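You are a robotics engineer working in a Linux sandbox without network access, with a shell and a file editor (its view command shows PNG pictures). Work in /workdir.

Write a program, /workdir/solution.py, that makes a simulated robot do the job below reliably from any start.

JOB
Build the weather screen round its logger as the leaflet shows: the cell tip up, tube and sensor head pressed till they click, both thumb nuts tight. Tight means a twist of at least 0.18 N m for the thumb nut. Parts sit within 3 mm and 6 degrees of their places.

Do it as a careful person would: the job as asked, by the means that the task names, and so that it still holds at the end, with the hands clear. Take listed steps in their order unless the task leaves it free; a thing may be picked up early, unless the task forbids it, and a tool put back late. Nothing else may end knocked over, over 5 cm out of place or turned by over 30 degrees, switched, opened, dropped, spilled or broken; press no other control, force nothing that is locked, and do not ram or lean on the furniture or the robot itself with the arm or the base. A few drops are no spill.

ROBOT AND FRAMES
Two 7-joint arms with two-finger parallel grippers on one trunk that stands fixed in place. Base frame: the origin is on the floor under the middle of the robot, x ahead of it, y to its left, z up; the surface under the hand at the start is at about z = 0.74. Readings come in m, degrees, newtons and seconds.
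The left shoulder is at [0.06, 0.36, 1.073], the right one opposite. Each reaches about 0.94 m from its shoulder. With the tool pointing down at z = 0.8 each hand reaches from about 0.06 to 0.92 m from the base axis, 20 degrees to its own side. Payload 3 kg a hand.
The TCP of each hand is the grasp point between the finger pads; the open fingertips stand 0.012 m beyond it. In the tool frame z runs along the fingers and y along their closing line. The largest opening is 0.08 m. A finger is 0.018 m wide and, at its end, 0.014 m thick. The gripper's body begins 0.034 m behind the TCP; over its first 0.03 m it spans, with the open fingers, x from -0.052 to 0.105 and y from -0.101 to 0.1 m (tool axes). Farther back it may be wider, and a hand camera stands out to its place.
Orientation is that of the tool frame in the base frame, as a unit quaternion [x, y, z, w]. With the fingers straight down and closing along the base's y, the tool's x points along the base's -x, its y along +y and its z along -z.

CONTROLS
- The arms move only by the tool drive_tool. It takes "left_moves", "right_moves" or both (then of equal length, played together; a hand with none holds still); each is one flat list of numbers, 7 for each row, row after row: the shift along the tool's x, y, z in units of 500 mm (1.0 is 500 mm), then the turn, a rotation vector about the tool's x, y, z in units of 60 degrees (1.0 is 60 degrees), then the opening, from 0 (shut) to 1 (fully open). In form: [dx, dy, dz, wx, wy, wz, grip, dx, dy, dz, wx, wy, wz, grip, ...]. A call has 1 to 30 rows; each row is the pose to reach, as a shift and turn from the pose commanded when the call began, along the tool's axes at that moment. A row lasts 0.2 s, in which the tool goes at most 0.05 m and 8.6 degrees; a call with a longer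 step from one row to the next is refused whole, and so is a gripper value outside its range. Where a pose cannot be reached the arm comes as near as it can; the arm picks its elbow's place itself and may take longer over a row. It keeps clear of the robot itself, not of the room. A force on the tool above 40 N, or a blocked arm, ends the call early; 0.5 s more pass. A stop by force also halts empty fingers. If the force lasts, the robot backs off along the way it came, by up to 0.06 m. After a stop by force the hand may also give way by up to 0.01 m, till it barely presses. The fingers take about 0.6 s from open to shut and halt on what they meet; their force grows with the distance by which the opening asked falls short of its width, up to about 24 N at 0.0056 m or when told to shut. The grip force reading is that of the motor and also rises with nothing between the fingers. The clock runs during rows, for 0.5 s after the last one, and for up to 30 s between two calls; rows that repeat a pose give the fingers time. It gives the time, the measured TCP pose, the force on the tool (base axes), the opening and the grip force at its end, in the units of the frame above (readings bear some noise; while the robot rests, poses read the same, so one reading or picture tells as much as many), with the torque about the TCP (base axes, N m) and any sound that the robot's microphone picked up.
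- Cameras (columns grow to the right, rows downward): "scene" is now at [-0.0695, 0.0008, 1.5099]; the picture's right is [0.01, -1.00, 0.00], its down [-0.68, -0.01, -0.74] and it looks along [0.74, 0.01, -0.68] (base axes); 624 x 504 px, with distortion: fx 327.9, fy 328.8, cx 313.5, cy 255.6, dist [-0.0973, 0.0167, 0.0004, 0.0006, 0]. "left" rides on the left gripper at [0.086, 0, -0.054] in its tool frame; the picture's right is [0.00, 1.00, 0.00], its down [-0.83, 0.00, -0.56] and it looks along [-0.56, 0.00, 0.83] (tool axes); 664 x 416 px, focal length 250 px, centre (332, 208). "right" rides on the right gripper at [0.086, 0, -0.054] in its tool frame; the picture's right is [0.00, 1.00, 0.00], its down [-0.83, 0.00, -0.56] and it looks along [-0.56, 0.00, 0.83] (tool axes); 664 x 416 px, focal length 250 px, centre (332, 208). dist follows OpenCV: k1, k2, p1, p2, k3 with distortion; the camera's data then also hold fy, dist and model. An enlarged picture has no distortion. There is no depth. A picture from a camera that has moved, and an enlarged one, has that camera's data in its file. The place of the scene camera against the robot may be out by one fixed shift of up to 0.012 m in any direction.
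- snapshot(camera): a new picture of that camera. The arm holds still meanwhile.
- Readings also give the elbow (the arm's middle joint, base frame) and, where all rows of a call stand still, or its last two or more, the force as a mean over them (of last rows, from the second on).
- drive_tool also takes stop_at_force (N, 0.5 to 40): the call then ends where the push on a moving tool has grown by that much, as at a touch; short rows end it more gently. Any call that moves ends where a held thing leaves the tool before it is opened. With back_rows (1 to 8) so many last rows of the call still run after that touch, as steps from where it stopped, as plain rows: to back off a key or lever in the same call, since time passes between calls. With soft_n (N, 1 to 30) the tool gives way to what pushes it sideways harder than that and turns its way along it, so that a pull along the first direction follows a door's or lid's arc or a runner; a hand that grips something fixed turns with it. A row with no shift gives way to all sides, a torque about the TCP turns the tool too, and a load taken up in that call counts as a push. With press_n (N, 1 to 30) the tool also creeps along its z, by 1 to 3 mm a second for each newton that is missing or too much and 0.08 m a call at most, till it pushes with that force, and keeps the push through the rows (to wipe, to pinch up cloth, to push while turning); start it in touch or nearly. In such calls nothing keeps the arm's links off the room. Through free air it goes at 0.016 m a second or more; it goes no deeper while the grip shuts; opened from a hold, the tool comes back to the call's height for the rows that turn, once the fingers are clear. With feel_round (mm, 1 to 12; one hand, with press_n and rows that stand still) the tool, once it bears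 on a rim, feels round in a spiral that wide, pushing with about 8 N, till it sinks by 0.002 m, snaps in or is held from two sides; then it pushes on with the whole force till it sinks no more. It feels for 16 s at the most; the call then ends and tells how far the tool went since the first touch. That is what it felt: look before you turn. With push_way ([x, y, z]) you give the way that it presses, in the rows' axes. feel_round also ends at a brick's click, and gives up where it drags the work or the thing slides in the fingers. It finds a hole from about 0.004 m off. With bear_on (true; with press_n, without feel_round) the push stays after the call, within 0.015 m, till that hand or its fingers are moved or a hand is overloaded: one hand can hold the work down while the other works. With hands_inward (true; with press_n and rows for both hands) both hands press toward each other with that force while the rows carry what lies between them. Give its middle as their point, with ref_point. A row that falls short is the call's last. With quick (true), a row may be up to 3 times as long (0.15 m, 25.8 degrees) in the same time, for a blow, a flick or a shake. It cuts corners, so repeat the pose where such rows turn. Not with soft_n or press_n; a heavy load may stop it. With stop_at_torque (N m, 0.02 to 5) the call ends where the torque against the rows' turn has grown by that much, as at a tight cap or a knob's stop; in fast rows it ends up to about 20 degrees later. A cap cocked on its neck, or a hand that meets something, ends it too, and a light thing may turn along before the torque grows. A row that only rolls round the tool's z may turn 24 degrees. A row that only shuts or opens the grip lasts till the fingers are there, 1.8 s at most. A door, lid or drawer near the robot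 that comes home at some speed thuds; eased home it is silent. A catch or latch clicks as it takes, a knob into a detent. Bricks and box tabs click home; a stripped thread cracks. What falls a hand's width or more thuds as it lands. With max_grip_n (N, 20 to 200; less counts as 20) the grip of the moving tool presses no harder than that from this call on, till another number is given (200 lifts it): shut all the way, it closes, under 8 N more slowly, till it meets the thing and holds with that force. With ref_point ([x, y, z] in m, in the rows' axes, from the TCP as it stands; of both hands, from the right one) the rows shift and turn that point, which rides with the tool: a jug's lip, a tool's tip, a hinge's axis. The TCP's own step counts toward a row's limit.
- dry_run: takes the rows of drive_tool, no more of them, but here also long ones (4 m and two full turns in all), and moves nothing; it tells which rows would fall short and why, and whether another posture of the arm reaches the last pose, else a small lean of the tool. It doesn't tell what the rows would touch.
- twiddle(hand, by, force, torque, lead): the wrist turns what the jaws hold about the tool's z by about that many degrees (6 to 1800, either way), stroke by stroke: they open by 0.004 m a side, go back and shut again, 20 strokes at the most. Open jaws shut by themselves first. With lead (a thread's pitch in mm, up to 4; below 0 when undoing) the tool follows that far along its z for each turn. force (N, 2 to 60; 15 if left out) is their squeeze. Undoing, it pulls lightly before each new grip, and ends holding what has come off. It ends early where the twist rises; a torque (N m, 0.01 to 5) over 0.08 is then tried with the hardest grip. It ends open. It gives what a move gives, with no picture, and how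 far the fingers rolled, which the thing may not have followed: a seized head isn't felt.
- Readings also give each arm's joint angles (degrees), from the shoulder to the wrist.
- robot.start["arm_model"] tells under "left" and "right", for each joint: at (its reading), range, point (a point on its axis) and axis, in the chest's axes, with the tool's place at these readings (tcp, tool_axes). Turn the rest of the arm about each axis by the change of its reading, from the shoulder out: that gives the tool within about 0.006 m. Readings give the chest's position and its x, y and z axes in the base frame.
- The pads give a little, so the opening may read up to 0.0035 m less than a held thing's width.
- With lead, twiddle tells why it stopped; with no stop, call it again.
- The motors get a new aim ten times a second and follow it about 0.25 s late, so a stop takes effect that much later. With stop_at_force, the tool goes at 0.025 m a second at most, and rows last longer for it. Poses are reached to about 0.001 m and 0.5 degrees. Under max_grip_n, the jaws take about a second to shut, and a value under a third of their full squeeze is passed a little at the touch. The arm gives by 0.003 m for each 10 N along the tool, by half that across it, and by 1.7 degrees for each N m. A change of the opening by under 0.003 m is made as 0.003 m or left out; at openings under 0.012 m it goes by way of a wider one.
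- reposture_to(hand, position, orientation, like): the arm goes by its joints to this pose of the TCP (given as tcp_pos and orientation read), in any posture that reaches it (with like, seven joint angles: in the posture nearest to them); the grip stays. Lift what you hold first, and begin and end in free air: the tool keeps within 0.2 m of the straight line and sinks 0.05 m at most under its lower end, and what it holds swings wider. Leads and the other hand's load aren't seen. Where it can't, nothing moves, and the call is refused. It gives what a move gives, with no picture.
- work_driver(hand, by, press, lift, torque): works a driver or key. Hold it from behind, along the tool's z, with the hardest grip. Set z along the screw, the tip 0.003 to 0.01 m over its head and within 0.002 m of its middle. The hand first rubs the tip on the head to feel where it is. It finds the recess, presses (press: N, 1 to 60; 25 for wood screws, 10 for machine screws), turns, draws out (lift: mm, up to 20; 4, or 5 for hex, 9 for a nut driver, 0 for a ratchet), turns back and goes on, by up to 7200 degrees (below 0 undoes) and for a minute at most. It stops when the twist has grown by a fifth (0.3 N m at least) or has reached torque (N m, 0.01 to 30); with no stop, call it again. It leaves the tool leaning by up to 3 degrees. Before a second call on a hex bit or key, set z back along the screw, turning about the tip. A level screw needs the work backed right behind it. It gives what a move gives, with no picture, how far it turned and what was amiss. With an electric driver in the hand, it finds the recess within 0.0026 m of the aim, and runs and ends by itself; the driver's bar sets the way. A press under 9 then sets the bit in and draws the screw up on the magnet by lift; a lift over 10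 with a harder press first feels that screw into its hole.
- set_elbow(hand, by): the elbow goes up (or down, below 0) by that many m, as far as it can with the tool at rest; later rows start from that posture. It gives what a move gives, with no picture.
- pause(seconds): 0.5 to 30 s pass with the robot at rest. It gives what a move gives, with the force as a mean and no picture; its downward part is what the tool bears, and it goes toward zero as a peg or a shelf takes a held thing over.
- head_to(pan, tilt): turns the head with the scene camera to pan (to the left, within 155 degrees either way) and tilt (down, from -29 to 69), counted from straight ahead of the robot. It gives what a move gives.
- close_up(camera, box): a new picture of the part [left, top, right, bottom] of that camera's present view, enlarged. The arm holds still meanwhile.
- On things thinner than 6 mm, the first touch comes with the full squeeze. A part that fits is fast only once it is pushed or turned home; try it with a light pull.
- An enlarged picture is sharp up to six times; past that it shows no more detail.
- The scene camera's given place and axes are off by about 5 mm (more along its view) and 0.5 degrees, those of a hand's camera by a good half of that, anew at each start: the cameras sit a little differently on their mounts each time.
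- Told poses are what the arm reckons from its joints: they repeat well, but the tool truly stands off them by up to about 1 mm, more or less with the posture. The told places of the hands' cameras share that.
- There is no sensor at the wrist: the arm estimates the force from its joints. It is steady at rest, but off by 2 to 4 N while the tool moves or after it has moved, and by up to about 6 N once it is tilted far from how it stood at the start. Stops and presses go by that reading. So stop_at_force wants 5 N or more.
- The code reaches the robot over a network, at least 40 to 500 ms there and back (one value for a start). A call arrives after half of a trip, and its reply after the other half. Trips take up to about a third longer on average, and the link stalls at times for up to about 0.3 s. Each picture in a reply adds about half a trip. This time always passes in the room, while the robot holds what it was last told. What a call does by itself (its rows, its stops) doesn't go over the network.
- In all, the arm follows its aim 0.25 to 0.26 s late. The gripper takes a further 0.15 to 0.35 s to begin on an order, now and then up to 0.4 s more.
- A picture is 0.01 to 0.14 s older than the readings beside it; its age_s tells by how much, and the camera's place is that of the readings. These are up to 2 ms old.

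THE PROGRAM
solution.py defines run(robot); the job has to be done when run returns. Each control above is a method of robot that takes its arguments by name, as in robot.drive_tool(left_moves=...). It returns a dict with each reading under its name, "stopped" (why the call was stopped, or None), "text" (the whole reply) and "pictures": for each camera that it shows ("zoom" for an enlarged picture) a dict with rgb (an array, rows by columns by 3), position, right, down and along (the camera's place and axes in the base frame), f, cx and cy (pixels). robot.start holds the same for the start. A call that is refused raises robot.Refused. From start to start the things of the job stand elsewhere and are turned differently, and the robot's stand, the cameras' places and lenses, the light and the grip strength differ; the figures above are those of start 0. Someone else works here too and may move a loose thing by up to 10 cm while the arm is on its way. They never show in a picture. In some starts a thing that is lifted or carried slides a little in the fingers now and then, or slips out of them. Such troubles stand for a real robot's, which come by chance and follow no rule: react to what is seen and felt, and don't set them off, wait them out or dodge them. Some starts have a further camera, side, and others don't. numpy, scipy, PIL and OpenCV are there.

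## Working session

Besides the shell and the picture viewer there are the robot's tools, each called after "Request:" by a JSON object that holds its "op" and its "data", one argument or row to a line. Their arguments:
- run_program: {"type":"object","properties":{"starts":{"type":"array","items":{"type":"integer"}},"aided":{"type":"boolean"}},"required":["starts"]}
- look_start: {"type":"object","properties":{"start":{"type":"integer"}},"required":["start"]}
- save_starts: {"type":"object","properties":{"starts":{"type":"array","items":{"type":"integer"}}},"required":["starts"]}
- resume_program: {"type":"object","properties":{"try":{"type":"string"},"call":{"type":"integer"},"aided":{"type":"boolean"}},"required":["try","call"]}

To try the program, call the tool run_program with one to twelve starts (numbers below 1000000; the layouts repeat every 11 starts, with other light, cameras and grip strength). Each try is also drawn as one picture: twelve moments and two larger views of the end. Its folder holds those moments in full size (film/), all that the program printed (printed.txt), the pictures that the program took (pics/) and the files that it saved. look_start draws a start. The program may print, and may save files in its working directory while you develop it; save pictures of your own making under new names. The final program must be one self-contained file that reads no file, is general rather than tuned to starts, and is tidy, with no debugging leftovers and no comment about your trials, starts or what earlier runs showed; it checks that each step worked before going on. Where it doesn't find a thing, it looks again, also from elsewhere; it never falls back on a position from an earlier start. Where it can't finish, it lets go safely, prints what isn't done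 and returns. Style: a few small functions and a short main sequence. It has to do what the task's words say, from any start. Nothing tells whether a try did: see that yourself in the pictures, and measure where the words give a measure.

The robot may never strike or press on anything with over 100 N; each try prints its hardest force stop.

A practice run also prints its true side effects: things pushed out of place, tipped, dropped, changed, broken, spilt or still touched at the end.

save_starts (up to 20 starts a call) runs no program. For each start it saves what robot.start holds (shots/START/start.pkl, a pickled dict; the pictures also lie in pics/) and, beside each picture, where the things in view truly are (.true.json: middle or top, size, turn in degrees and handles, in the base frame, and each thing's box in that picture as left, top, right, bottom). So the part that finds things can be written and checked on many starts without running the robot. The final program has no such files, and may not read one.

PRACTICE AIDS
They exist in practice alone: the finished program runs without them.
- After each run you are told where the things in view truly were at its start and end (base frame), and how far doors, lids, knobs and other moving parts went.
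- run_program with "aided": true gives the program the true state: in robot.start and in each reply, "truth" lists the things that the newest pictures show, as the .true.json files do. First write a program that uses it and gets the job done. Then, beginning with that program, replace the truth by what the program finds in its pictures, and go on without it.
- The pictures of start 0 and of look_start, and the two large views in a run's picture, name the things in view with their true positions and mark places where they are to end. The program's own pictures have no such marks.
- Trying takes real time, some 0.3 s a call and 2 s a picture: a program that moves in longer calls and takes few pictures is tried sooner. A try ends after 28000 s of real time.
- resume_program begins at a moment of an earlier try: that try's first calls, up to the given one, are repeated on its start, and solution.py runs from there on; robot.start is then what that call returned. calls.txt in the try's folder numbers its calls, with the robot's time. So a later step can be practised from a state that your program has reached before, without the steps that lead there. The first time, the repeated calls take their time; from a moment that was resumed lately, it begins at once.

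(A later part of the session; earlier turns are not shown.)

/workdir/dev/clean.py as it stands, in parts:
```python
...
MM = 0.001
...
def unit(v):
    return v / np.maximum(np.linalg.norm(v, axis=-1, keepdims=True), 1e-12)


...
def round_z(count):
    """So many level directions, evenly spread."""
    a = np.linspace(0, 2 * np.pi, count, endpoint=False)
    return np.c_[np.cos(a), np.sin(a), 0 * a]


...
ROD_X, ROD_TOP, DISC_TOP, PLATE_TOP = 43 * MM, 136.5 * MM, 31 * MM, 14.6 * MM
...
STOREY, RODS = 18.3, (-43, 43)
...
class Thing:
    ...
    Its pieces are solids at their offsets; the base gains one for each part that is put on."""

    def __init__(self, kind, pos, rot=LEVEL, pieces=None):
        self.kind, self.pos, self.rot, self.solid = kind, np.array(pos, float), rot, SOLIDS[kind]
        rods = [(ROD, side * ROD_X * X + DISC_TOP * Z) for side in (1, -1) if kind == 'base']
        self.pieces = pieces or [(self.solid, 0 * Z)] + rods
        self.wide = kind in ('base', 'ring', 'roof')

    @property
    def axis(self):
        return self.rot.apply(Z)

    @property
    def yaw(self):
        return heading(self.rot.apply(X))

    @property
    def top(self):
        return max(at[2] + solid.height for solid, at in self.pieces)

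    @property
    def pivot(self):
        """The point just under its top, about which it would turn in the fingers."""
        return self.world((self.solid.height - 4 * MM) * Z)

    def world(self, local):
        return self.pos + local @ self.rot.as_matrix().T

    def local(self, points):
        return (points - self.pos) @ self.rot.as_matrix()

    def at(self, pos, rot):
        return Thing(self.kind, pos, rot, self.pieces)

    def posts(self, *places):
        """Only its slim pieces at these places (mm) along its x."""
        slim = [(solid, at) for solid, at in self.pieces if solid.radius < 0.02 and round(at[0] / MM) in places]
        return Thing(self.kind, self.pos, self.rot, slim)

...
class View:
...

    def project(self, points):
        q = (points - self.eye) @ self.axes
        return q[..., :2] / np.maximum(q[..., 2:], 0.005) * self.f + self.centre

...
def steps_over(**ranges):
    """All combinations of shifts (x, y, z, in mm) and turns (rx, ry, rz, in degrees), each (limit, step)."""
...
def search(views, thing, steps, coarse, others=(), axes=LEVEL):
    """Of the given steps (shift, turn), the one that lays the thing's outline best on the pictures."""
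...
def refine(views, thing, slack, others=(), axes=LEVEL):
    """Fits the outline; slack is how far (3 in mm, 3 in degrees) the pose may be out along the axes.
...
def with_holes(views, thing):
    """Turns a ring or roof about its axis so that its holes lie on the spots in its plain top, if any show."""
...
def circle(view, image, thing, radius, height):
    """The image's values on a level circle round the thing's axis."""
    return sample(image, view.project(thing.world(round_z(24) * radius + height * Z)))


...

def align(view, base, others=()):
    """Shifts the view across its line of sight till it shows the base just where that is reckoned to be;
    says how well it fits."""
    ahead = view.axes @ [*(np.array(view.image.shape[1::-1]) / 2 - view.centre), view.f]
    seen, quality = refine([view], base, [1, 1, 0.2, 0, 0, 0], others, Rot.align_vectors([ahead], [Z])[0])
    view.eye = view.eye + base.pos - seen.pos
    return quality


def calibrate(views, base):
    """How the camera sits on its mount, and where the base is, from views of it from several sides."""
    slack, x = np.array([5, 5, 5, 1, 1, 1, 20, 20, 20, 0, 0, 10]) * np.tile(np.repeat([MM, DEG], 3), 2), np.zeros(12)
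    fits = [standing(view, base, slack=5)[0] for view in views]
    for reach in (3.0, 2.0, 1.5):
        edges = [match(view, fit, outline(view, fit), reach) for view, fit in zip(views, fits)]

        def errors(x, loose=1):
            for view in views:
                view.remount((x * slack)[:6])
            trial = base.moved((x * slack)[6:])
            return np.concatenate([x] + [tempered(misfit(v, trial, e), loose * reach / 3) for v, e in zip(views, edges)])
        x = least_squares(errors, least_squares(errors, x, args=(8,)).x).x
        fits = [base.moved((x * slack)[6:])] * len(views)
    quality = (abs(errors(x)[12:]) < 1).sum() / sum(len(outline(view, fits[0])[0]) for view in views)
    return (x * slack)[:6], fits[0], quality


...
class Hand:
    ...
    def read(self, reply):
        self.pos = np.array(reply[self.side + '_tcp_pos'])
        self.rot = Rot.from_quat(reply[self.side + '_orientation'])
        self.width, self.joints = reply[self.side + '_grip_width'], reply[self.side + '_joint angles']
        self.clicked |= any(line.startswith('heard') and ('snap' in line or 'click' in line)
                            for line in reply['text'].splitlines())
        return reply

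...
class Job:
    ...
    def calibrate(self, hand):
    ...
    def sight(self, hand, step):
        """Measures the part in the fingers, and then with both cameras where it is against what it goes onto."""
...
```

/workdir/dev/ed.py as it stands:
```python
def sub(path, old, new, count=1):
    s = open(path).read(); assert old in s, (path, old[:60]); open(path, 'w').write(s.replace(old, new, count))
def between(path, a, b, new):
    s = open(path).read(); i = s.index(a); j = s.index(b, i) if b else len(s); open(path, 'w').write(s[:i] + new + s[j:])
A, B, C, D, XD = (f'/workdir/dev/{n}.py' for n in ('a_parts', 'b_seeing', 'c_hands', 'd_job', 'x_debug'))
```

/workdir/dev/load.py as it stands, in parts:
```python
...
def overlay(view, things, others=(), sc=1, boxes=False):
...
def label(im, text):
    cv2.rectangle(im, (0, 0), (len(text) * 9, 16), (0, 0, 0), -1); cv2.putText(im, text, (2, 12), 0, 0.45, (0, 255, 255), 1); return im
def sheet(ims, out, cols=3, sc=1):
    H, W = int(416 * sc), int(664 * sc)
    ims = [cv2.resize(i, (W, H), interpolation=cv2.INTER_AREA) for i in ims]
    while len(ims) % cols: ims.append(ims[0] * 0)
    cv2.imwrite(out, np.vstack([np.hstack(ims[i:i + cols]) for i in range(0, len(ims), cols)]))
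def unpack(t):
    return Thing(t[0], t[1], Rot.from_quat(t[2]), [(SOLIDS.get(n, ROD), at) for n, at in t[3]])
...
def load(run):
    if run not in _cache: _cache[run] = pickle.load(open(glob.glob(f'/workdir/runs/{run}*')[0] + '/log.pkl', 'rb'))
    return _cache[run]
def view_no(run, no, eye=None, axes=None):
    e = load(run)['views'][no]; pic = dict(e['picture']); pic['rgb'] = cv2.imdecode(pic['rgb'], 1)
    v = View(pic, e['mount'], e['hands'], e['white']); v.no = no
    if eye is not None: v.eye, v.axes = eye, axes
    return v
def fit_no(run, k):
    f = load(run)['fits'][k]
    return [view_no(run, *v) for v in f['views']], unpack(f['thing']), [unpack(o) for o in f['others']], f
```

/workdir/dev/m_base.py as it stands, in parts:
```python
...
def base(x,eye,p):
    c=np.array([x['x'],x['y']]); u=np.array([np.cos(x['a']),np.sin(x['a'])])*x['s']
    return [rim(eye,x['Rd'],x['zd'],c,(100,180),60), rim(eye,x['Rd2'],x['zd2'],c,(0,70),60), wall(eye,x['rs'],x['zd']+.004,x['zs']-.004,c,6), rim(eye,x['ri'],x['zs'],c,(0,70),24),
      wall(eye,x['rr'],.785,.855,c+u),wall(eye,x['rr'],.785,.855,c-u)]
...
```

View /workdir/tmp/a.png

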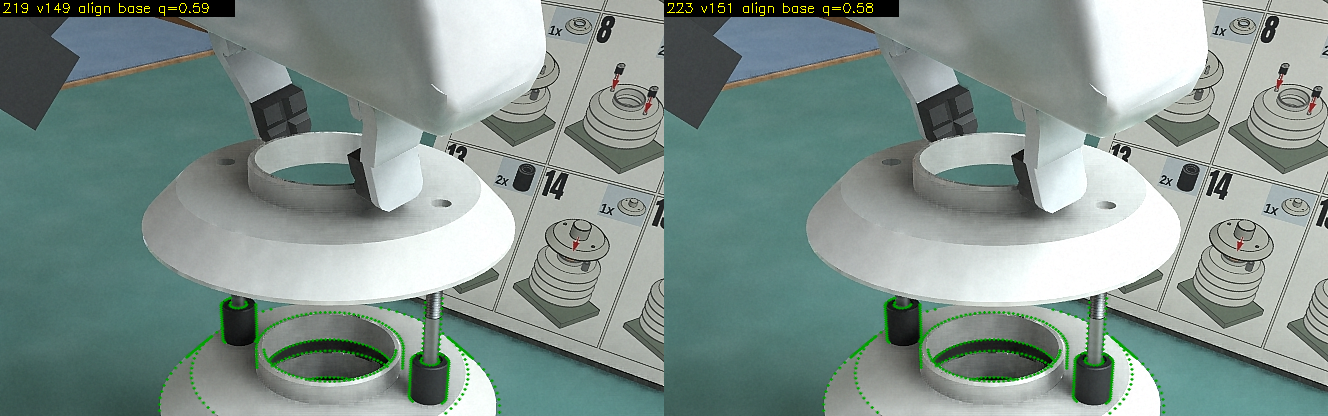

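```bash
cd /workdir && cat > dev/t13.py <<'EOF'
exec(open('/workdir/dev/load.py').read())
ims = []
for k in map(int, sys.argv[2:]):
    views, t, (base,), f = fit_no(sys.argv[1], k)
    t = with_holes(views, t)
    for v in views:
        im = cv2.rotate(overlay(v, [t, base], boxes=False), cv2.ROTATE_180)
        for s in (1, -1):
            for u in v.project(t.world(s * ROD_X * X + PLATE_TOP * Z + round_z(12) * 3.4 * MM)): cv2.circle(im, tuple(np.rint(u * 16).astype(int)), 10, (255, 0, 255), -1, cv2.LINE_AA, 4)
        ims.append(label(cv2.rotate(im, cv2.ROTATE_180), f'{k} yaw {t.yaw:.1f} ' + ' '.join('%.1f' % with_holes([w], t).yaw for w in views)))
sheet(ims, '/workdir/tmp/a.png', 2, 1.2)
EOF
python dev/t13.py 020_start44 212 224
```

```text
(no output)
```

View /workdir/tmp/a.png

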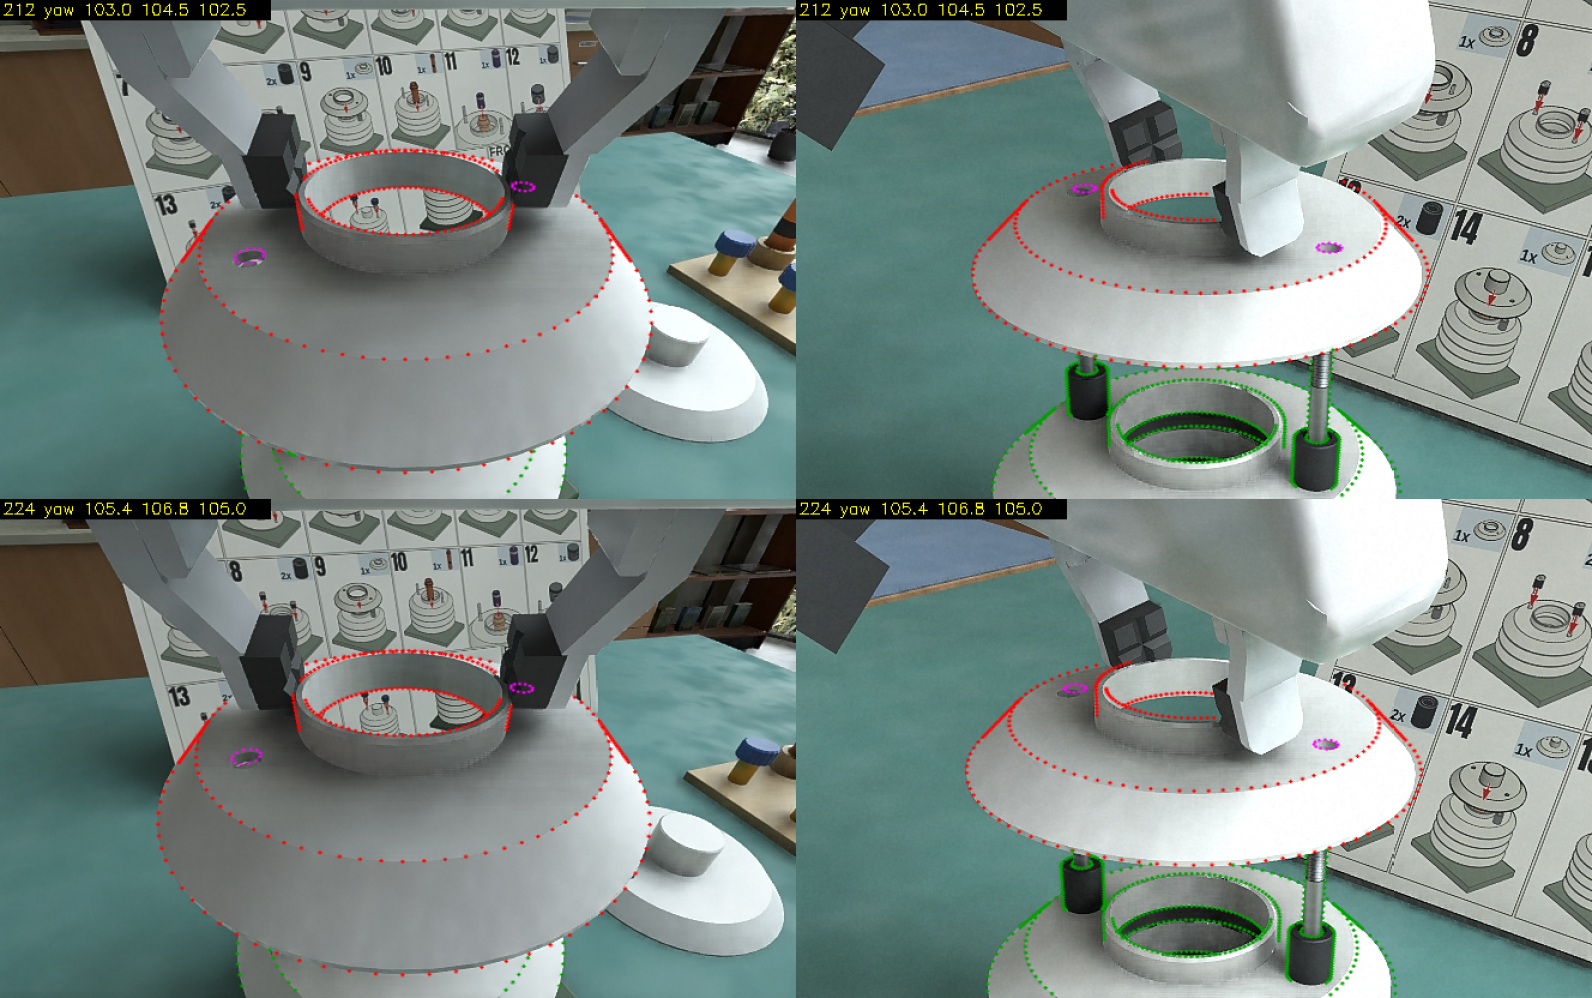

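```bash
cd /workdir && cat > /tmp/e.py <<'EOF'
exec(open('/workdir/dev/ed.py').read())
sub(B, '''    def project(self, points):
''', '''    @property
    def frame(self):
        """Axes with z along the middle line of sight and a level x."""
        ahead = unit(self.axes @ [*(np.array(self.image.shape[1::-1]) / 2 - self.centre), self.f])
        across = unit(np.cross(ahead, Z))
        return Rot.from_matrix(np.c_[across, np.cross(ahead, across), ahead])

    def project(self, points):
''')
between(B, "def align(", "def calibrate(", '''def align(view, thing, others=()):
    """Shifts the view across its line of sight till it shows the thing just where that is reckoned to be;
    says how well it fits."""
    seen = search([view], thing, steps_over(x=(3, 1), y=(2, 1)), 1, others, view.frame)
    seen, quality = refine([view], seen, [1, 1, 0.2, 0, 0, 0], others, view.frame)
    view.eye = view.eye + thing.pos - seen.pos
    return quality


def triangulate(views, part, others):
    """Where the part is by these views; each counts most for the level direction across its line of sight."""
    rows, values = [0.1 * np.eye(3)], [0 * Z]
    for view in views:
        eye = view.eye
        if align(view, part, others) > 0.35:
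            rows.append(view.frame.as_matrix().T * [[1], [0.15], [0]])
            values.append(rows[-1] @ (eye - view.eye))
    shift = np.linalg.lstsq(np.concatenate(rows), np.concatenate(values), rcond=None)[0]
    return part.at(part.pos + shift, with_holes(views, part).rot if part.wide else part.rot)


''')
EOF
python /tmp/e.py && cat > dev/t14.py <<'EOF'
exec(open('/workdir/dev/load.py').read())
import re
out = []
for run_ in sys.argv[1:]:
    log = load(run_); fits = log['fits']; lines = open(glob.glob(f'/workdir/runs/{run_}*')[0] + '/log.txt').read().split('\n')
    for k, f in enumerate(fits):
        if f['why'] != 'sight' or len(f['views']) != 2: continue
        i = next(i for i, l in enumerate(lines) if f' fit{k} ' in l)
        nxt = [l for l in lines[i + 1:i + 12] if ' lower ' in l or ' fit' in l or 'SETBACK' in l]
        if not nxt or ' lower ' not in nxt[0]: continue
        a, b = map(float, re.search(r'lower (\S+) -> (\S+)', nxt[0]).groups())
        oviews, old, (base,), _ = fit_no(run_, k)
        if old.wide: old = with_holes(oviews, old)
        views = [view_no(run_, v[0]) for v in f['views']]
        part = unpack(fits[k - 3]['thing'])
        x = base.local(part.pos)[0] / MM; posts = base.posts(*(RODS if part.wide else [0] if abs(x) < 20 else [43 * int(np.sign(x))]))
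        offset = part.pos - views[0].eye
        qa = [align(v, base, [part]) for v in views]
        qb = [align(v, posts, [base, part]) for v in views]
        dy = refine(views[1:], posts, [1, 1, .2, 0, 0, 1], [base, part])[0].yaw - base.yaw if part.wide else 0
        part = part.at(views[0].eye + offset, part.rot)
        new = triangulate(views, part, [base])
        ys = [with_holes([v], part).yaw - old.yaw for v in views] if part.wide else [0, 0]
        out.append((run_, k, old.kind, (new.pos - old.pos) * 1000, a, b, new.yaw - old.yaw, dy, qa + qb, ys, (new.pos - part.pos) * 1000))
pickle.dump(out, open(f'/workdir/tmp/t14_{sys.argv[1]}.pkl', 'wb'))
EOF
cat > dev/t14b.py <<'EOF'
import pickle, numpy as np, glob
np.set_printoptions(precision=1, suppress=True, linewidth=200)
out = sum((pickle.load(open(f,'rb')) for f in sorted(glob.glob('/workdir/tmp/t14_020*.pkl'))), [])
for kind in ('spacer','ring','roof','tube','cell','head','nut'):
    rows = [o for o in out if o[2]==kind]
    e = np.array([np.hypot(*o[3][:2]) + 0.75 * abs(o[6] - o[7]) for o in rows]); ok = np.array([o[4]-o[5]<1.6 for o in rows])
    print(kind, len(rows), 'minq', np.min([o[8] for o in rows],0)*100, ' '.join(f'[{lo}-{hi}) {ok[m].sum()}/{m.sum()}' for lo,hi in ((0,.3),(.3,.6),(.6,.9),(.9,1.2),(1.2,1.6),(1.6,9)) for m in [(e>=lo)&(e<hi)]))
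last = None
for o in out:
    if o[2] in ('ring', 'roof') and o[0][-2:] in ('44', '47', '48', '51', '55'): print(o[0][-2:], o[1], o[3], 'ok' if o[4]-o[5]<1.6 else 'MISS', 'dyaw %.1f base %.1f' % o[6:8], np.array(o[9]), o[10])
EOF
(python dev/t14.py 020_start44 020_start45 020_start46 020_start47 020_start48 020_start49 & python dev/t14.py 020_start50 020_start51 020_start52 020_start53 020_start54 020_start55; wait) && python dev/t14b.py
```

```text
spacer 189 minq [37.1 41.3 56.5 65.2] [0-0.3) 94/98 [0.3-0.6) 17/18 [0.6-0.9) 2/2 [0.9-1.2) 4/7 [1.2-1.6) 8/17 [1.6-9) 7/47
ring 61 minq [17.8 45.9  0.  44.2] [0-0.3) 7/7 [0.3-0.6) 13/13 [0.6-0.9) 14/14 [0.9-1.2) 7/7 [1.2-1.6) 4/5 [1.6-9) 4/15
roof 7 minq [ 0.  60.1  0.  51.1] [0-0.3) 1/1 [0.3-0.6) 1/1 [0.6-0.9) 2/2 [0.9-1.2) 0/0 [1.2-1.6) 0/0 [1.6-9) 3/3
tube 11 minq [52.4 56.  62.7 52.9] [0-0.3) 4/4 [0.3-0.6) 4/4 [0.6-0.9) 3/3 [0.9-1.2) 0/0 [1.2-1.6) 0/0 [1.6-9) 0/0
cell 23 minq [28.1 45.7 51.5 48.1] [0-0.3) 6/6 [0.3-0.6) 2/2 [0.6-0.9) 1/3 [0.9-1.2) 2/10 [1.2-1.6) 0/2 [1.6-9) 0/0
head 11 minq [37.5 44.7 42.3 45.6] [0-0.3) 7/8 [0.3-0.6) 1/1 [0.6-0.9) 1/1 [0.9-1.2) 1/1 [1.2-1.6) 0/0 [1.6-9) 0/0
nut 18 minq [47.  37.5  0.   0. ] [0-0.3) 4/4 [0.3-0.6) 2/3 [0.6-0.9) 3/3 [0.9-1.2) 3/4 [1.2-1.6) 2/4 [1.6-9) 0/0
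44 25 [ 1.  -0.5 -1. ] MISS dyaw 0.7 base 0.4 [0.1 0.9] [ 1.2 -0.4 -0.6]
44 33 [-0.1  0.  -0.6] ok dyaw 0.9 base 0.5 [0.9 0.9] [ 0.4 -0.1 -0.5]
44 90 [-0.3  0.4  0.1] MISS dyaw 1.4 base -0.1 [1.8 1.4] [-0.3  0.1 -0.1]
44 94 [-0.4  0.5  0.1] MISS dyaw 1.9 base -0.1 [0.1 1.9] [-0.3  0.1 -0.2]
44 98 [-0.1  0.6  0.1] MISS dyaw 1.2 base -0.2 [-0.2  1.2] [-0.1  0.  -0.3]
44 102 [-0.3  0.3  0.1] ok dyaw 0.5 base -0.1 [-1.1  0.5] [-0.3  0.1 -0. ]
44 159 [-0.6  0.4 -0. ] ok dyaw 1.2 base 0.2 [1.7 1.2] [-0.5  0.1 -0.2]
44 188 [-0.8  0.3  0. ] MISS dyaw 1.7 base 0.2 [1.5 1.7] [-0.7  0.1 -0.2]
44 192 [-0.9  0.3 -0.1] MISS dyaw 3.4 base 0.2 [1.2 3.4] [-0.7  0.1 -0.4]
44 196 [-0.7  0.3 -0. ] MISS dyaw 2.3 base 0.2 [-0.6  2.3] [-0.6  0.1 -0.3]
44 200 [-0.9  0.3  0. ] MISS dyaw 2.0 base 0.3 [-0.8  2. ] [-0.7  0.1 -0.2]
44 212 [-0.9  0.4 -0. ] MISS dyaw 1.8 base 0.2 [2.2 1.8] [-0.7  0.2 -0.3]
44 216 [-0.9  0.3 -0.2] MISS dyaw 3.1 base 0.2 [2.7 3.4] [-0.6  0.1 -0.4]
44 220 [-0.9  0.3 -0.1] MISS dyaw 2.3 base 0.2 [-0.7  2.5] [-0.7  0.1 -0.3]
44 224 [-0.9  0.3 -0.2] MISS dyaw 2.3 base 0.2 [1.8 2.6] [-0.7  0.2 -0.4]
44 236 [-0.8  0.4 -0.1] ok dyaw 1.5 base 0.2 [1.1 1.6] [-0.8  0.2 -0.2]
47 26 [-0.  -0.1 -0.2] ok dyaw -0.3 base 0.2 [-0.4 -0.5] [ 0.1 -0.1 -0. ]
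47 47 [0.  0.1 0.2] ok dyaw 0.3 base 0.4 [0.3 0.6] [-0.   0.  -0.2]
47 76 [-1.5 -0.9  0.5] ok dyaw 0.2 base -0.2 [ 0.6 -0. ] [-1.7 -0.9  0.5]
47 97 [-1.9 -1.1  0.8] ok dyaw -0.1 base 0.5 [-0.1 -0.3] [-2.  -1.   0.6]
47 155 [-0.2 -0.1 -0. ] ok dyaw -0.4 base 0.2 [-0.2 -0.5] [-0.2 -0.1 -0.4]
48 26 [0.  0.2 0.4] ok dyaw 0.3 base 0.1 [1.2 0.1] [-0.2  0.1 -0. ]
48 47 [0.2 0.3 0.1] ok dyaw 0.4 base 0.2 [1.3 0.4] [ 0.  -0.  -0.3]
48 68 [-0.3 -0.2  0.3] ok dyaw -0.4 base 0.0 [ 0. -1.] [-0.1 -0.1 -0.1]
48 89 [ 0.4  0.2 -0.2] ok dyaw -0.1 base 0.3 [ 0.2 -0.4] [ 0.5  0.3 -0.4]
48 155 [0.1 0.  0.1] ok dyaw -0.3 base 0.0 [ 0.1 -0.5] [ 0.2  0.1 -0.4]
51 34 [-0.1  0.   0.7] ok dyaw 0.3 base 0.4 [0.8 0.2] [-0.4  0.2 -0.5]
51 55 [0.3 0.4 0.8] ok dyaw 0.9 base 0.5 [1.  0.9] [-0.1  0.1 -0.8]
51 80 [-0.1  0.6  0. ] ok dyaw 0.8 base 0.4 [0.5 0.9] [-0.   0.  -0.4]
51 105 [-0.2 -0.   0.6] ok dyaw -0.0 base 0.2 [ 0.6 -0. ] [-0.4  0.1 -0.4]
51 159 [-0.4  0.2  0.3] ok dyaw 1.8 base -0.2 [1.6 1.6] [-1.   0.3  0.2]
55 34 [-0.2 -0.4  0.2] ok dyaw -1.0 base 0.2 [-0.3 -1.5] [-0.2  0.   0.8]
55 42 [ 0.4 -0.3  0.9] ok dyaw -0.5 base 0.2 [-0.1 -1. ] [ 0.5 -0.2  1.1]
55 46 [ 0.1 -0.1  0.9] ok dyaw -0.8 base 0.1 [-0.4 -1.1] [ 0.1 -0.   1. ]
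55 103 [0.1 0.1 0.1] ok dyaw 0.2 base -0.4 [0.6 0.2] [ 0.2 -0.  -0. ]
55 132 [-0. -0.  0.] ok dyaw 0.5 base -0.6 [1.  0.2] [ 0.2 -0.1 -0.1]
```

```bash
cd /workdir && grep -h "plan ring\|plan roof" runs/020_start4[5-8]/log.txt runs/020_start5[1-4]/log.txt | awk '{printf "%s%s%s ", $(NF-2), $(NF-1), $NF} END {print ""}' | sed "s/['\"]//g"; grep -h "plan spacer" runs/020_start4[5-8]/log.txt runs/020_start5[1-4]/log.txt | awk '{print $(NF-1), $NF}' | sort | uniq -c | sort -rn | sed "s/['\"]//g" | tr '\n' ' ';  grep -h "plan \(tube\|cell\|head\|nut\)" runs/020_start4[5-8]/log.txt runs/020_start5[1-4]/log.txt | awk '{print $3, $(NF-1), $NF}' | sort | uniq -c | sed "s/['\"]//g" | tr '\n' ' '
```

```text
(left,(-16,20),(-37,20)) (left,(-24,15),(-36,15)) (left,(-24,15),(-40,15)) (left,(32,15),(32,15)) (right,(-16,15),(-30,15)) (left,(32,15),(23,15)) (left,(-16,30),(-46,30)) (left,(24,15),(22,15)) (left,(24,15),(26,15)) (right,(8,15),(14,15)) (left,(-16,10),(-35,10)) (left,(-24,15),(-39,15)) (left,(24,15),(29,15)) (left,(32,15),(30,15)) (right,(24,15),(18,15)) (left,(-32,15),(-22,15)) (left,(-32,15),(-23,15)) (left,(16,15),(40,15)) (left,(-0,15),(43,15)) (right,(8,15),(34,15)) (left,(-24,15),(-26,15)) (left,(-16,15),(-30,15)) (left,(-32,15),(-26,15)) (left,(-16,10),(-23,10)) (right,(-16,20),(-19,20)) (left,(-16,10),(-28,10)) (left,(-32,15),(-31,15)) (left,(-32,15),(-30,15)) (left,(-24,30),(-33,30)) (right,(-0,15),(-29,15)) (left,(-8,10),(-40,10)) (left,(32,15),(22,15)) (left,(32,15),(19,15)) (left,(16,15),(19,15)) (left,(24,15),(23,15)) (left,(-24,10),(-31,10)) (left,(-24,10),(-32,10)) (left,(-16,15),(-34,15)) (left,(-0,10),(28,10)) (left,(32,15),(31,15)) (right,(16,20),(24,20)) 
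     39 (-8,15), (-0,15))      24 (-0,15), (-0,15))      19 (-0,20), (72,20))       5 0.0 None       4 (-0,10), (64,10))       3 (-0,15), (64,15))       3 (-0,15), (-72,15))       2 (-0,15), (72,15))       2 (-0,15), (56,15))       2 (-0,15), (-64,15))       2 (-0,10), (72,10))       1 (-0,15), (-56,15))       1 (-0,10), (80,10))       1 (-0,10), (-72,10))       1 (-0,10), (-0,10))       9 cell (-0,10), (-0,10))       1 cell (-8,10), (-0,10))       7 head (-0,15), (-0,15))       2 head (8,15), (-0,15))       8 nut (-0,15), (-0,15))       5 nut (-0,20), (-0,20))       2 nut (-0,25), (-0,25))       6 tube (-0,15), (-0,15))       2 tube (-0,20), (-0,20)) 
```

```bash
cd /workdir && python - <<'EOF'
import re, glob
for d in sorted(glob.glob('runs/020_*') + glob.glob('runs/015_*')):
    text = open(d + '/log.txt').read(); out = []
    for chunk in re.split(r'(?m)^(?=.*STEP )', text)[1:]:
        k, kind = re.search(r"STEP (\d+) Step\(kind='(\w+)'", chunk).groups()
        m = re.search(r'sight q=\S+ \w+ \[.*?\] tilt \[(.*?)\].*?sight: shift \[(.*?)\]', chunk, re.S)
        slip = re.search(r'slipped', chunk)
        if slip and (not m or slip.start() < m.start()): out.append(f'{k}{kind[0]}:OUT'); continue
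        if not m: continue
        t = max(abs(float(x)) for x in m.group(1).split()); z = float(m.group(2).split()[2])
        out.append(f'{k}{kind[0]}:{z:.0f}/{t:.0f}' if kind != 'spacer' or abs(z) > 1.6 or t > 6 else '.')
    print(d[-2:], ' '.join(out))
EOF
grep -B6 "slipped" runs/020_start49/log.txt | cut -c1-170 | head -40; sed -n 180,188p runs/020_start49/calls.txt
```

```text
22 . 1s:1/10 2r:0/0 . 4s:0/10 5r:0/0 . 7s:1/10 8r:0/0 . 10s:1/10 11r:-0/0 12t:1/0 13c:1/0 14h:-0/0 . . 17r:0/0 18n:2/1 19n:0/1
25 . . 2r:0/0 . . 5r:0/0 . . 8r:0/0 . . 11r:0/0 12t:0/0 13c:1/1 14h:-0/0 . . 17r:0/0 18n:0/0 19n:0/0
28 . . 2r:1/0 . . 5r:0/0 . 7s:-2/2 8r:0/0 . . 11r:0/0 12t:0/2 13c:-1/2 14h:-1/1 . . 17r:0/1 18n:-0/1 19n:-0/0
44 . 1s:2/3 2r:1/0 . . . 5r:-0/0 . . . 8r:-2/1 9s:OUT . . 11r:-0/0 11r:-0/0 11r:-0/0 12t:2/2 13c:0/0 14h:-0/0 15s:-2/3
45 . . 2r:1/0 . . 5r:1/0 . . 8r:0/0 . . 11r:-0/0 12t:3/0 13c:-0/2 14h:8/17 14h:-1/1 . . . . 17r:0/0 18n:-0/0 19n:-0/1 19n:0/1
46 . . 2r:-0/0 . . 5r:0/0 . . 8r:-0/0 . . 11r:0/0 12t:3/1 13c:1/2 13c:1/1 13c:1/2 14h:-0/1 15s:-0/9 15s:-1/8 . . . 17r:2/1 18n:1/1 19n:0/1
47 . . 2r:0/0 . . 5r:0/0 . . 8r:1/0 . . 11r:1/0 12t:1/1 13c:1/1 14h:-0/1 15s:0/7 16s:0/6 17r:1/0 18n:1/0 19n:1/1
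48 . . 2r:0/0 . . 5r:-0/0 . . 8r:-0/0 . . 11r:0/0 12t:2/4 13c:2/2 14h:0/0 . . 17r:2/0 18n:2/1 19n:2/1
49 . . 2r:-4/2 2r:0/0 3s:-2/2 . 5r:OUT 5r:OUT 5r:0/0 6s:-2/2 . 8r:0/0 . .
50 . . 2r:1/0 . . 5r:1/0 . . 8r:OUT 8r:0/0 . 9s:-2/3 . 11r:1/0 12t:-4/2 13c:0/2 14h:-2/2 15s:-1/8 15s:0/7 15s:-2/7 15s:-1/7
51 . . 2r:0/0 . . 5r:-0/0 . . 8r:1/0 . . 11r:-0/0 12t:1/2 13c:1/2 14h:-1/1 . . 17r:1/0 18n:1/0 19n:1/1
52 . . 2r:1/0 . . 5r:0/0 . . 8r:0/0 . . 11r:1/0 12t:2/0 13c:0/0 14h:-1/0 15s:-1/8 15s:-1/9 15s:-0/7 . 17r:1/0 18n:-0/1 19n:0/1
53 . . 2r:0/0 . . 5r:OUT 5r:-0/0 . . 8r:-0/0 . . 11r:0/0 12t:1/2 13c:1/1 14h:-0/1 15s:OUT 15s:0/6 . 16s:-4/10
54 0s:2/2 . 2r:OUT 2r:0/0 . . 5r:-0/0 . . 8r:0/0 . . 11r:1/0 12t:0/3 13c:1/2 14h:-1/1 15s:-1/8 . 17r:-1/0 18n:0/1 19n:0/1
55 . . 2r:OUT 2r:1/0 . . . 5r:-0/0 . . 8r:-1/0 . . . .
 142.4   fit26 v[26] align q=0.30 base [744.8  -7.5 739.1] tilt [0. 0.] yaw -89.5
 142.4   fit27 v[27] align q=0.62 base [745.4  -8.6 739.8] tilt [0. 0.] yaw -89.5
 142.4   fit28 v[26, 27] sight q=0.41 ring [745.6  -9.2 889.3] tilt [0.2 0.1] yaw -89.6
 142.4   sight: shift [-0.3 -0.8  0.2] in base [  0.9   0.  148.7] dyaw -0.3 w 54.8
 146.4   lower 9.1 -> 8.9
 148.7    #102 left [742.8 -10.9 878.8] w 2.4 F [-1.1, -1.6, 0.2] ['stopped in row 7 (left hand): the held thing left the tool; the commanded pose is now the measured one
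 148.7 SETBACK the ring slipped out of the fingers call 102
--
 258.8   height -0.1
 258.8 STEP 5 Step(kind='ring', x=0, home=53.3, mouth=124.3) call 177 q3 [-15, -3]
 258.8  plan ring [673.4 340.  740. ] tilt [0. 0.] yaw 87.3 ('left', '(-32,10)', '(-29,10)')
 266.1   fit57 v[48] standing q=0.74 ring [671.8 340.1 741.1] tilt [0. 0.] yaw 87.3
 269.0   lower 11.5 -> 11.5
 273.3    #187 left [672.2 339.6 920.1] w 41.8 F [-0.5, 0.4, -0.5] ['stopped in row 3 (left hand): the held thing left the tool; the commanded pose is now the measured on
 273.3 SETBACK the ring slipped out of the fingers call 187
--
 302.2   height inf
 302.2 STEP 5 Step(kind='ring', x=0, home=53.3, mouth=124.3) call 205 q3 [2, 2]
 302.2  plan ring [675.6 339.4 740.2] tilt [0. 0.] yaw 88.4 ('left', '(-32,10)', '(-30,10)')
 306.4   fit65 v[57] standing q=0.74 ring [673.9 339.7 741. ] tilt [0. 0.] yaw 88.4
 309.2   lower 11.8 -> 11.5
 313.9    #213 left [673.8 340.1 927.3] w 0.0 F [-0.3, 0.9, -0.3] ['stopped in row 5 (left hand): the held thing left the tool; the commanded pose is now the measured one
 313.9 SETBACK the ring slipped out of the fingers call 213
180 264.5 s drive_tool
181 266.1 s drive_tool
182 266.2 s close_up
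183 267.6 s drive_tool
184 269.0 s drive_tool
185 270.7 s drive_tool
186 272.1 s drive_tool
187 273.3 s drive_tool
188 274.5 s drive_tool
```

```bash
cd /workdir && awk '/STEP 11 /{c++} c==1' runs/020_start49/log.txt | cut -c1-60 | head -8; grep "survey" runs/020_start49/log.txt | grep -o "ring([-0-9,]*)" | sort | uniq -c | sort -rn | head -8; python - <<'EOF'
exec(open('/workdir/dev/load.py').read())
log = load('020_start49')
nos = [i for i, v in enumerate(log['views']) if 349 <= v['call'] <= 391]
print(nos)
sheet([label(overlay(view_no('020_start49', n), []), f'{n} {log["views"][n]["side"]}') for n in nos[4:10]], '/workdir/tmp/a.png', 3, 0.75)
EOF
```

```text
 513.6 STEP 11 Step(kind='ring', x=0, home=89.9, mouth=124.3
 517.7 survey right (0.66, 0.3) roof(792,-256,739) nut(888,-
 525.3 survey left (0.66, 0.3) roof(792,-256,739) nut(888,-3
 532.1 survey right (0.87, 0.3) roof(792,-256,739) spacer(66
 539.8 survey left (0.87, 0.3) roof(792,-256,739) spacer(662
 546.2 survey right (0.76, 0.0) roof(792,-256,739) spacer(66
 552.7 survey left (0.76, 0.0) roof(792,-256,739) spacer(662
 559.5 survey right (0.6, 0.05) roof(792,-256,739) spacer(66
      8 ring(869,376,740)
      5 ring(869,375,740)
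      5 ring(840,164,740)
      4 ring(674,340,740)
      2 ring(677,336,740)
      2 ring(676,339,740)
      2 ring(673,340,740)
      2 ring(658,167,740)
[89, 90, 91, 92, 93, 94, 95, 96, 97, 98, 99, 100, 101, 102, 103]
```

View /workdir/tmp/a.png

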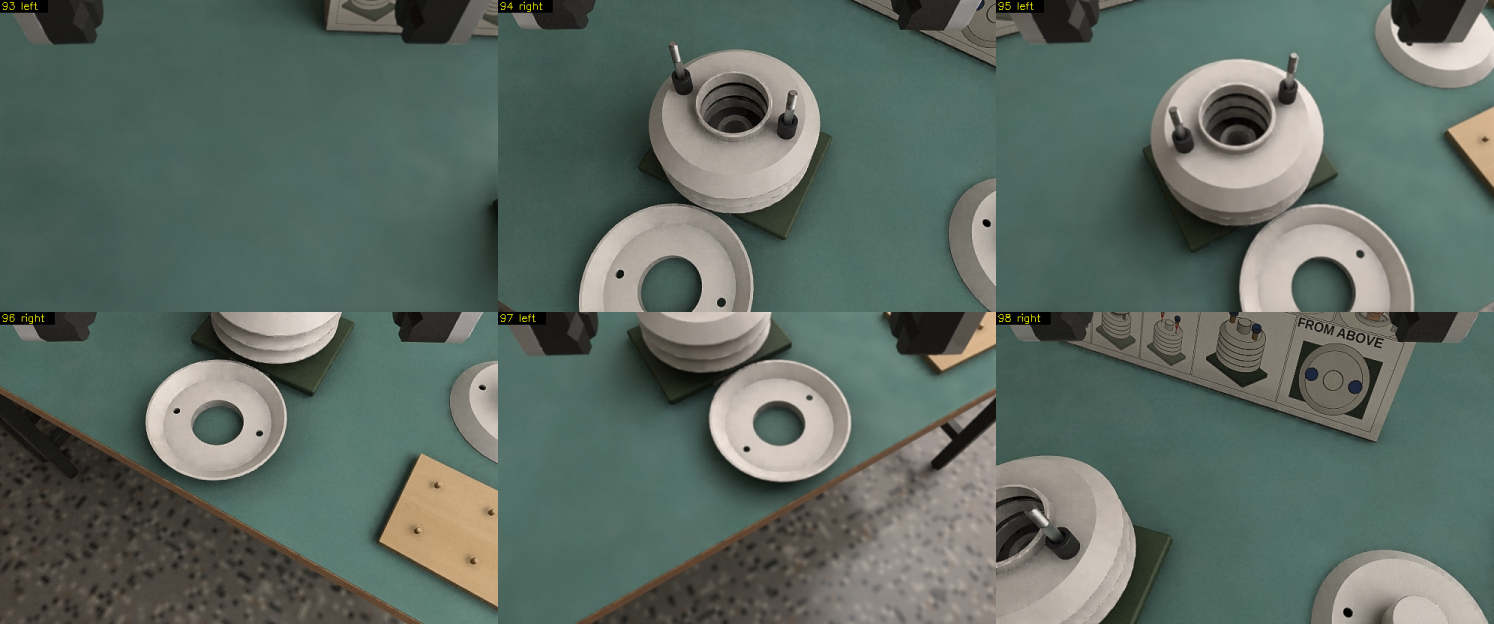

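```bash
cd /workdir && awk '/STEP 14 /{c++} c==1' runs/020_start45/log.txt | grep -v " align " | cut -c1-260 | head -42; awk '/STEP 15 /{c++} c==1' runs/020_start45/log.txt | grep -v " align \|sight q" | cut -c1-260 | head -22
```

```text
 511.8 STEP 14 Step(kind='head', x=0, home=117.5, mouth=135.3) call 338 q3 [0, -14]
 511.8  plan head [ 779.3 -417.8  750.6] tilt [0. 0.] yaw 0.0 ('right', '(-0,15)', '(-0,15)')
 517.2   fit122 v[79] standing q=0.98 head [ 778.1 -417.9  750.7] tilt [0. 0.] yaw 0.0
 520.7   lower 18.6 -> 18.1
 530.1   fit123 v[80] sight q=0.45 head [779.1  -8.7 897.6] tilt [17.1  1. ] yaw -0.7
 530.1   fit126 v[80, 81] sight q=0.43 head [778.2  -9.4 897.2] tilt [17.1  1. ] yaw -0.7
 530.1   sight: shift [-0.7 -1.9  8.4] in base [  2.3  -0.1 156.8] dyaw -86.7 w 25.6
 532.8   fit127 v[82] sight q=0.58 head [786.   -6.  887.6] tilt [-3.4 -0.1] yaw -0.4
 532.8   fit130 v[82, 83] sight q=0.56 head [786.4  -6.2 887.2] tilt [-3.4 -0.1] yaw -0.4
 532.8   sight: shift [ 8.   0.8 -1.8] in base [ -1.4   7.8 146.9] dyaw -86.3 w 25.6
 535.0   fit131 v[84] sight q=0.61 head [773.9  -6.4 893.2] tilt [ 1.4 -0.4] yaw -0.2
 535.0   fit134 v[84, 85] sight q=0.45 head [774.   -7.5 892.4] tilt [ 1.4 -0.4] yaw -0.2
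 535.0   sight: shift [-4.5 -0.4  3.7] in base [  0.8  -4.5 152.1] dyaw -86.2 w 25.6
 537.2   fit135 v[86] sight q=0.65 head [774.4  -7.1 889.1] tilt [-1.  -0.8] yaw -0.3
 537.2   fit138 v[86, 87] sight q=0.54 head [775.4  -7.4 889.3] tilt [-1.  -0.8] yaw -0.3
 537.2   sight: shift [-2.9 -0.3  0.4] in base [  0.6  -3.1 149. ] dyaw -86.2 w 25.6
 542.7    #362 right [775.4  -6.5 893.4] w 25.6 F [-1.4, -0.7, 0.4] ["stopped in row 7 (right hand): the force on the tool changed by as much as was asked; the commanded pose now lies on the row's line, as far along as t"]
 542.7   lower 8.9 -> 1.1
 544.0   fit139 v[88] sight q=0.71 head [787.9  -6.2 891.3] tilt [-7.2 -1.7] yaw -0.4
 544.0   fit142 v[88, 89] sight q=0.66 head [788.2  -6.6 890.6] tilt [-7.2 -1.7] yaw -0.4
 544.0   sight: shift [9.1 0.6 0.2] in base [ -1.1   9.6 150.2] dyaw -86.3 w 25.6
 546.2   fit143 v[90] sight q=0.67 head [781.4  -5.9 893.7] tilt [ 0.3 -1.3] yaw -0.3
 546.2   fit146 v[90, 91] sight q=0.51 head [782.3  -6.6 892.5] tilt [ 0.3 -1.3] yaw -0.3
 546.2   sight: shift [3.7 0.5 3.2] in base [ -0.7   3.7 152.2] dyaw -86.2 w 25.6
 548.3   fit147 v[92] sight q=0.53 head [778.6  -6.5 889.1] tilt [ 1.3 -0.1] yaw -0.4
 548.3   fit150 v[92, 93] sight q=0.53 head [777.1  -6.7 889.1] tilt [ 1.3 -0.1] yaw -0.4
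 548.3   sight: shift [-1.8  0.4  0.6] in base [ -0.2  -1.5 148.7] dyaw -86.4 w 25.6
 554.3 SETBACK the right hand did not get where it was sent (None) call 375
 564.6   slowmove right [ 765.8 -417.7  776.5] ['#378 [-0.3  0.3  2. ] [ 0.1 -0.1  0.2]', '#379 [-0.1  0.2  2. ] [0.1 0.  0.2]', '#380 [0.1 0.2 1.9] [ 0.1 -0.2 -0.3]', '#381 [0.6 0.4 1.7] [-0.2 -0.2  0.1]']
 566.2    #382 right [ 766.2 -418.2  776.5] w 25.6 F [2.7, 0.7, 4.1] ["stopped in row 4 (right hand): the force on the tool changed by as much as was asked; the commanded pose now lies on the row's line, as far along as t"]
 566.2   lower 20.0 -> 0.0
 576.7   fit151 v[94, 95] locate q=0.54 base [779.8  -5.7 740.3] tilt [0. 0.] yaw -94.0
 580.8 survey right (0.66, 0.3) nut(891,-399,749) roof(809,-197,740) head(787,-415,750) spacer(670,-337,749) spacer(619,-333,749)
 585.8 survey right (0.87, 0.3) spacer(670,-337,749) spacer(619,-333,749) head(786,-414,750) nut(840,-378,748) nut(891,-399,748) roof(809,-197,740)
 593.3 survey left (0.66, 0.3) spacer(670,-337,749) spacer(619,-333,749) head(786,-414,750) nut(840,-378,748) nut(891,-399,748) roof(809,-197,740)
 597.5 survey left (0.87, 0.3) spacer(670,-337,749) spacer(619,-333,749) head(786,-414,750) nut(840,-378,748) nut(891,-399,748) roof(809,-197,740)
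 601.6   fit155 v[100] height_of q=0.31 head [779.7  -5.4 857.5] tilt [-0.  -0.5] yaw -94.0
 601.6   fit157 v[101] height_of q=0.31 head [779.8  -5.9 857.2] tilt [0.2 0.6] yaw -94.0
 601.6   height inf
 634.3 STEP 15 Step(kind='spacer', x=-43, home=104.2, mouth=136.5) call 423 q3 [8, -7]
 634.3  plan spacer [ 669.6 -337.   748.9] tilt [0. 0.] yaw 0.0 ('right', '(-0,15)', '(64,15)')
 639.6   fit165 v[106] standing q=0.87 spacer [ 667.7 -337.1  750.7] tilt [0. 0.] yaw 0.0
 643.1   lower 16.3 -> 16.0
 652.0   sight: shift [ 0.4 -0.2  0.3] in base [-42.8   0.1 153.3] dyaw -21.7 w 12.4
 656.5   lower 9.4 -> 4.8
 659.1   sight: shift [ 0.8  1.5 -0.6] in base [-44.    0.8 150.6] dyaw -21.8 w 12.4
 661.3   sight: shift [ 0.  -0.4  0.4] in base [-43.3  -0.1 152.8] dyaw -21.6 w 12.4
 665.7   lower 9.0 -> 8.9
 667.9    #447 right [782.5  37.8 882.2] w 12.4 F [-1.2, -1.7, 2.2] ["stopped in row 8 (right hand): the force on the tool changed by as much as was asked; the commanded pose now lies on the row's line, as far along as t"]
 667.9   lower 27.4 -> 8.1
 669.2   sight: shift [ 0.2  0.2 -0.4] in base [-43.6   0.4 151.2] dyaw -21.7 w 12.4
 674.4   slowmove right [780.9  38.2 910.7] ['#451 [-0.6 -0.3 -0.6] [ 3.2 -1.4  0. ]', '#452 [-1.9 -1.4 -1.2] [ 2.6 -1.1  0. ]', '#453 [-1.9 -1.2 -1. ] [ 2.6 -1.2  0. ]', '#454 [-1.9 -1.2 -1. ] [ 2.6 -1.2  0. ]']
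 674.4   sight: shift [0.1 0.1 0.3] in base [-42.6  -1.5 151.9] dyaw -21.6 w 12.4
 678.9 SETBACK the right hand did not get where it was sent (None) call 460
 688.4    #464 right [ 670.2 -335.8  770.6] w 12.2 F [0.2, -1.0, 3.0] ["stopped in row 10 (right hand): the force on the tool changed by as much as was asked; the commanded pose now lies on the row's line, as far along as "]
 688.4   lower 20.0 -> 10.2
 699.1   fit186 v[117, 118] locate q=0.50 base [780.1  -4.1 740.3] tilt [0. 0.] yaw -94.4
 703.2 survey right (0.66, 0.3) nut(891,-399,748) roof(809,-197,740) spacer(669,-336,749) spacer(619,-333,749)
 708.1 survey right (0.87, 0.3) spacer(669,-336,749) spacer(619,-333,749) nut(840,-378,748) nut(892,-399,749) roof(809,-197,740)
 715.4 survey left (0.66, 0.3) spacer(669,-336,749) spacer(619,-333,749) nut(840,-378,748) nut(892,-399,749) roof(809,-197,740)
 719.6 survey left (0.87, 0.3) spacer(669,-336,749) spacer(619,-333,749) nut(840,-378,748) nut(892,-399,749) roof(809,-197,740)
```

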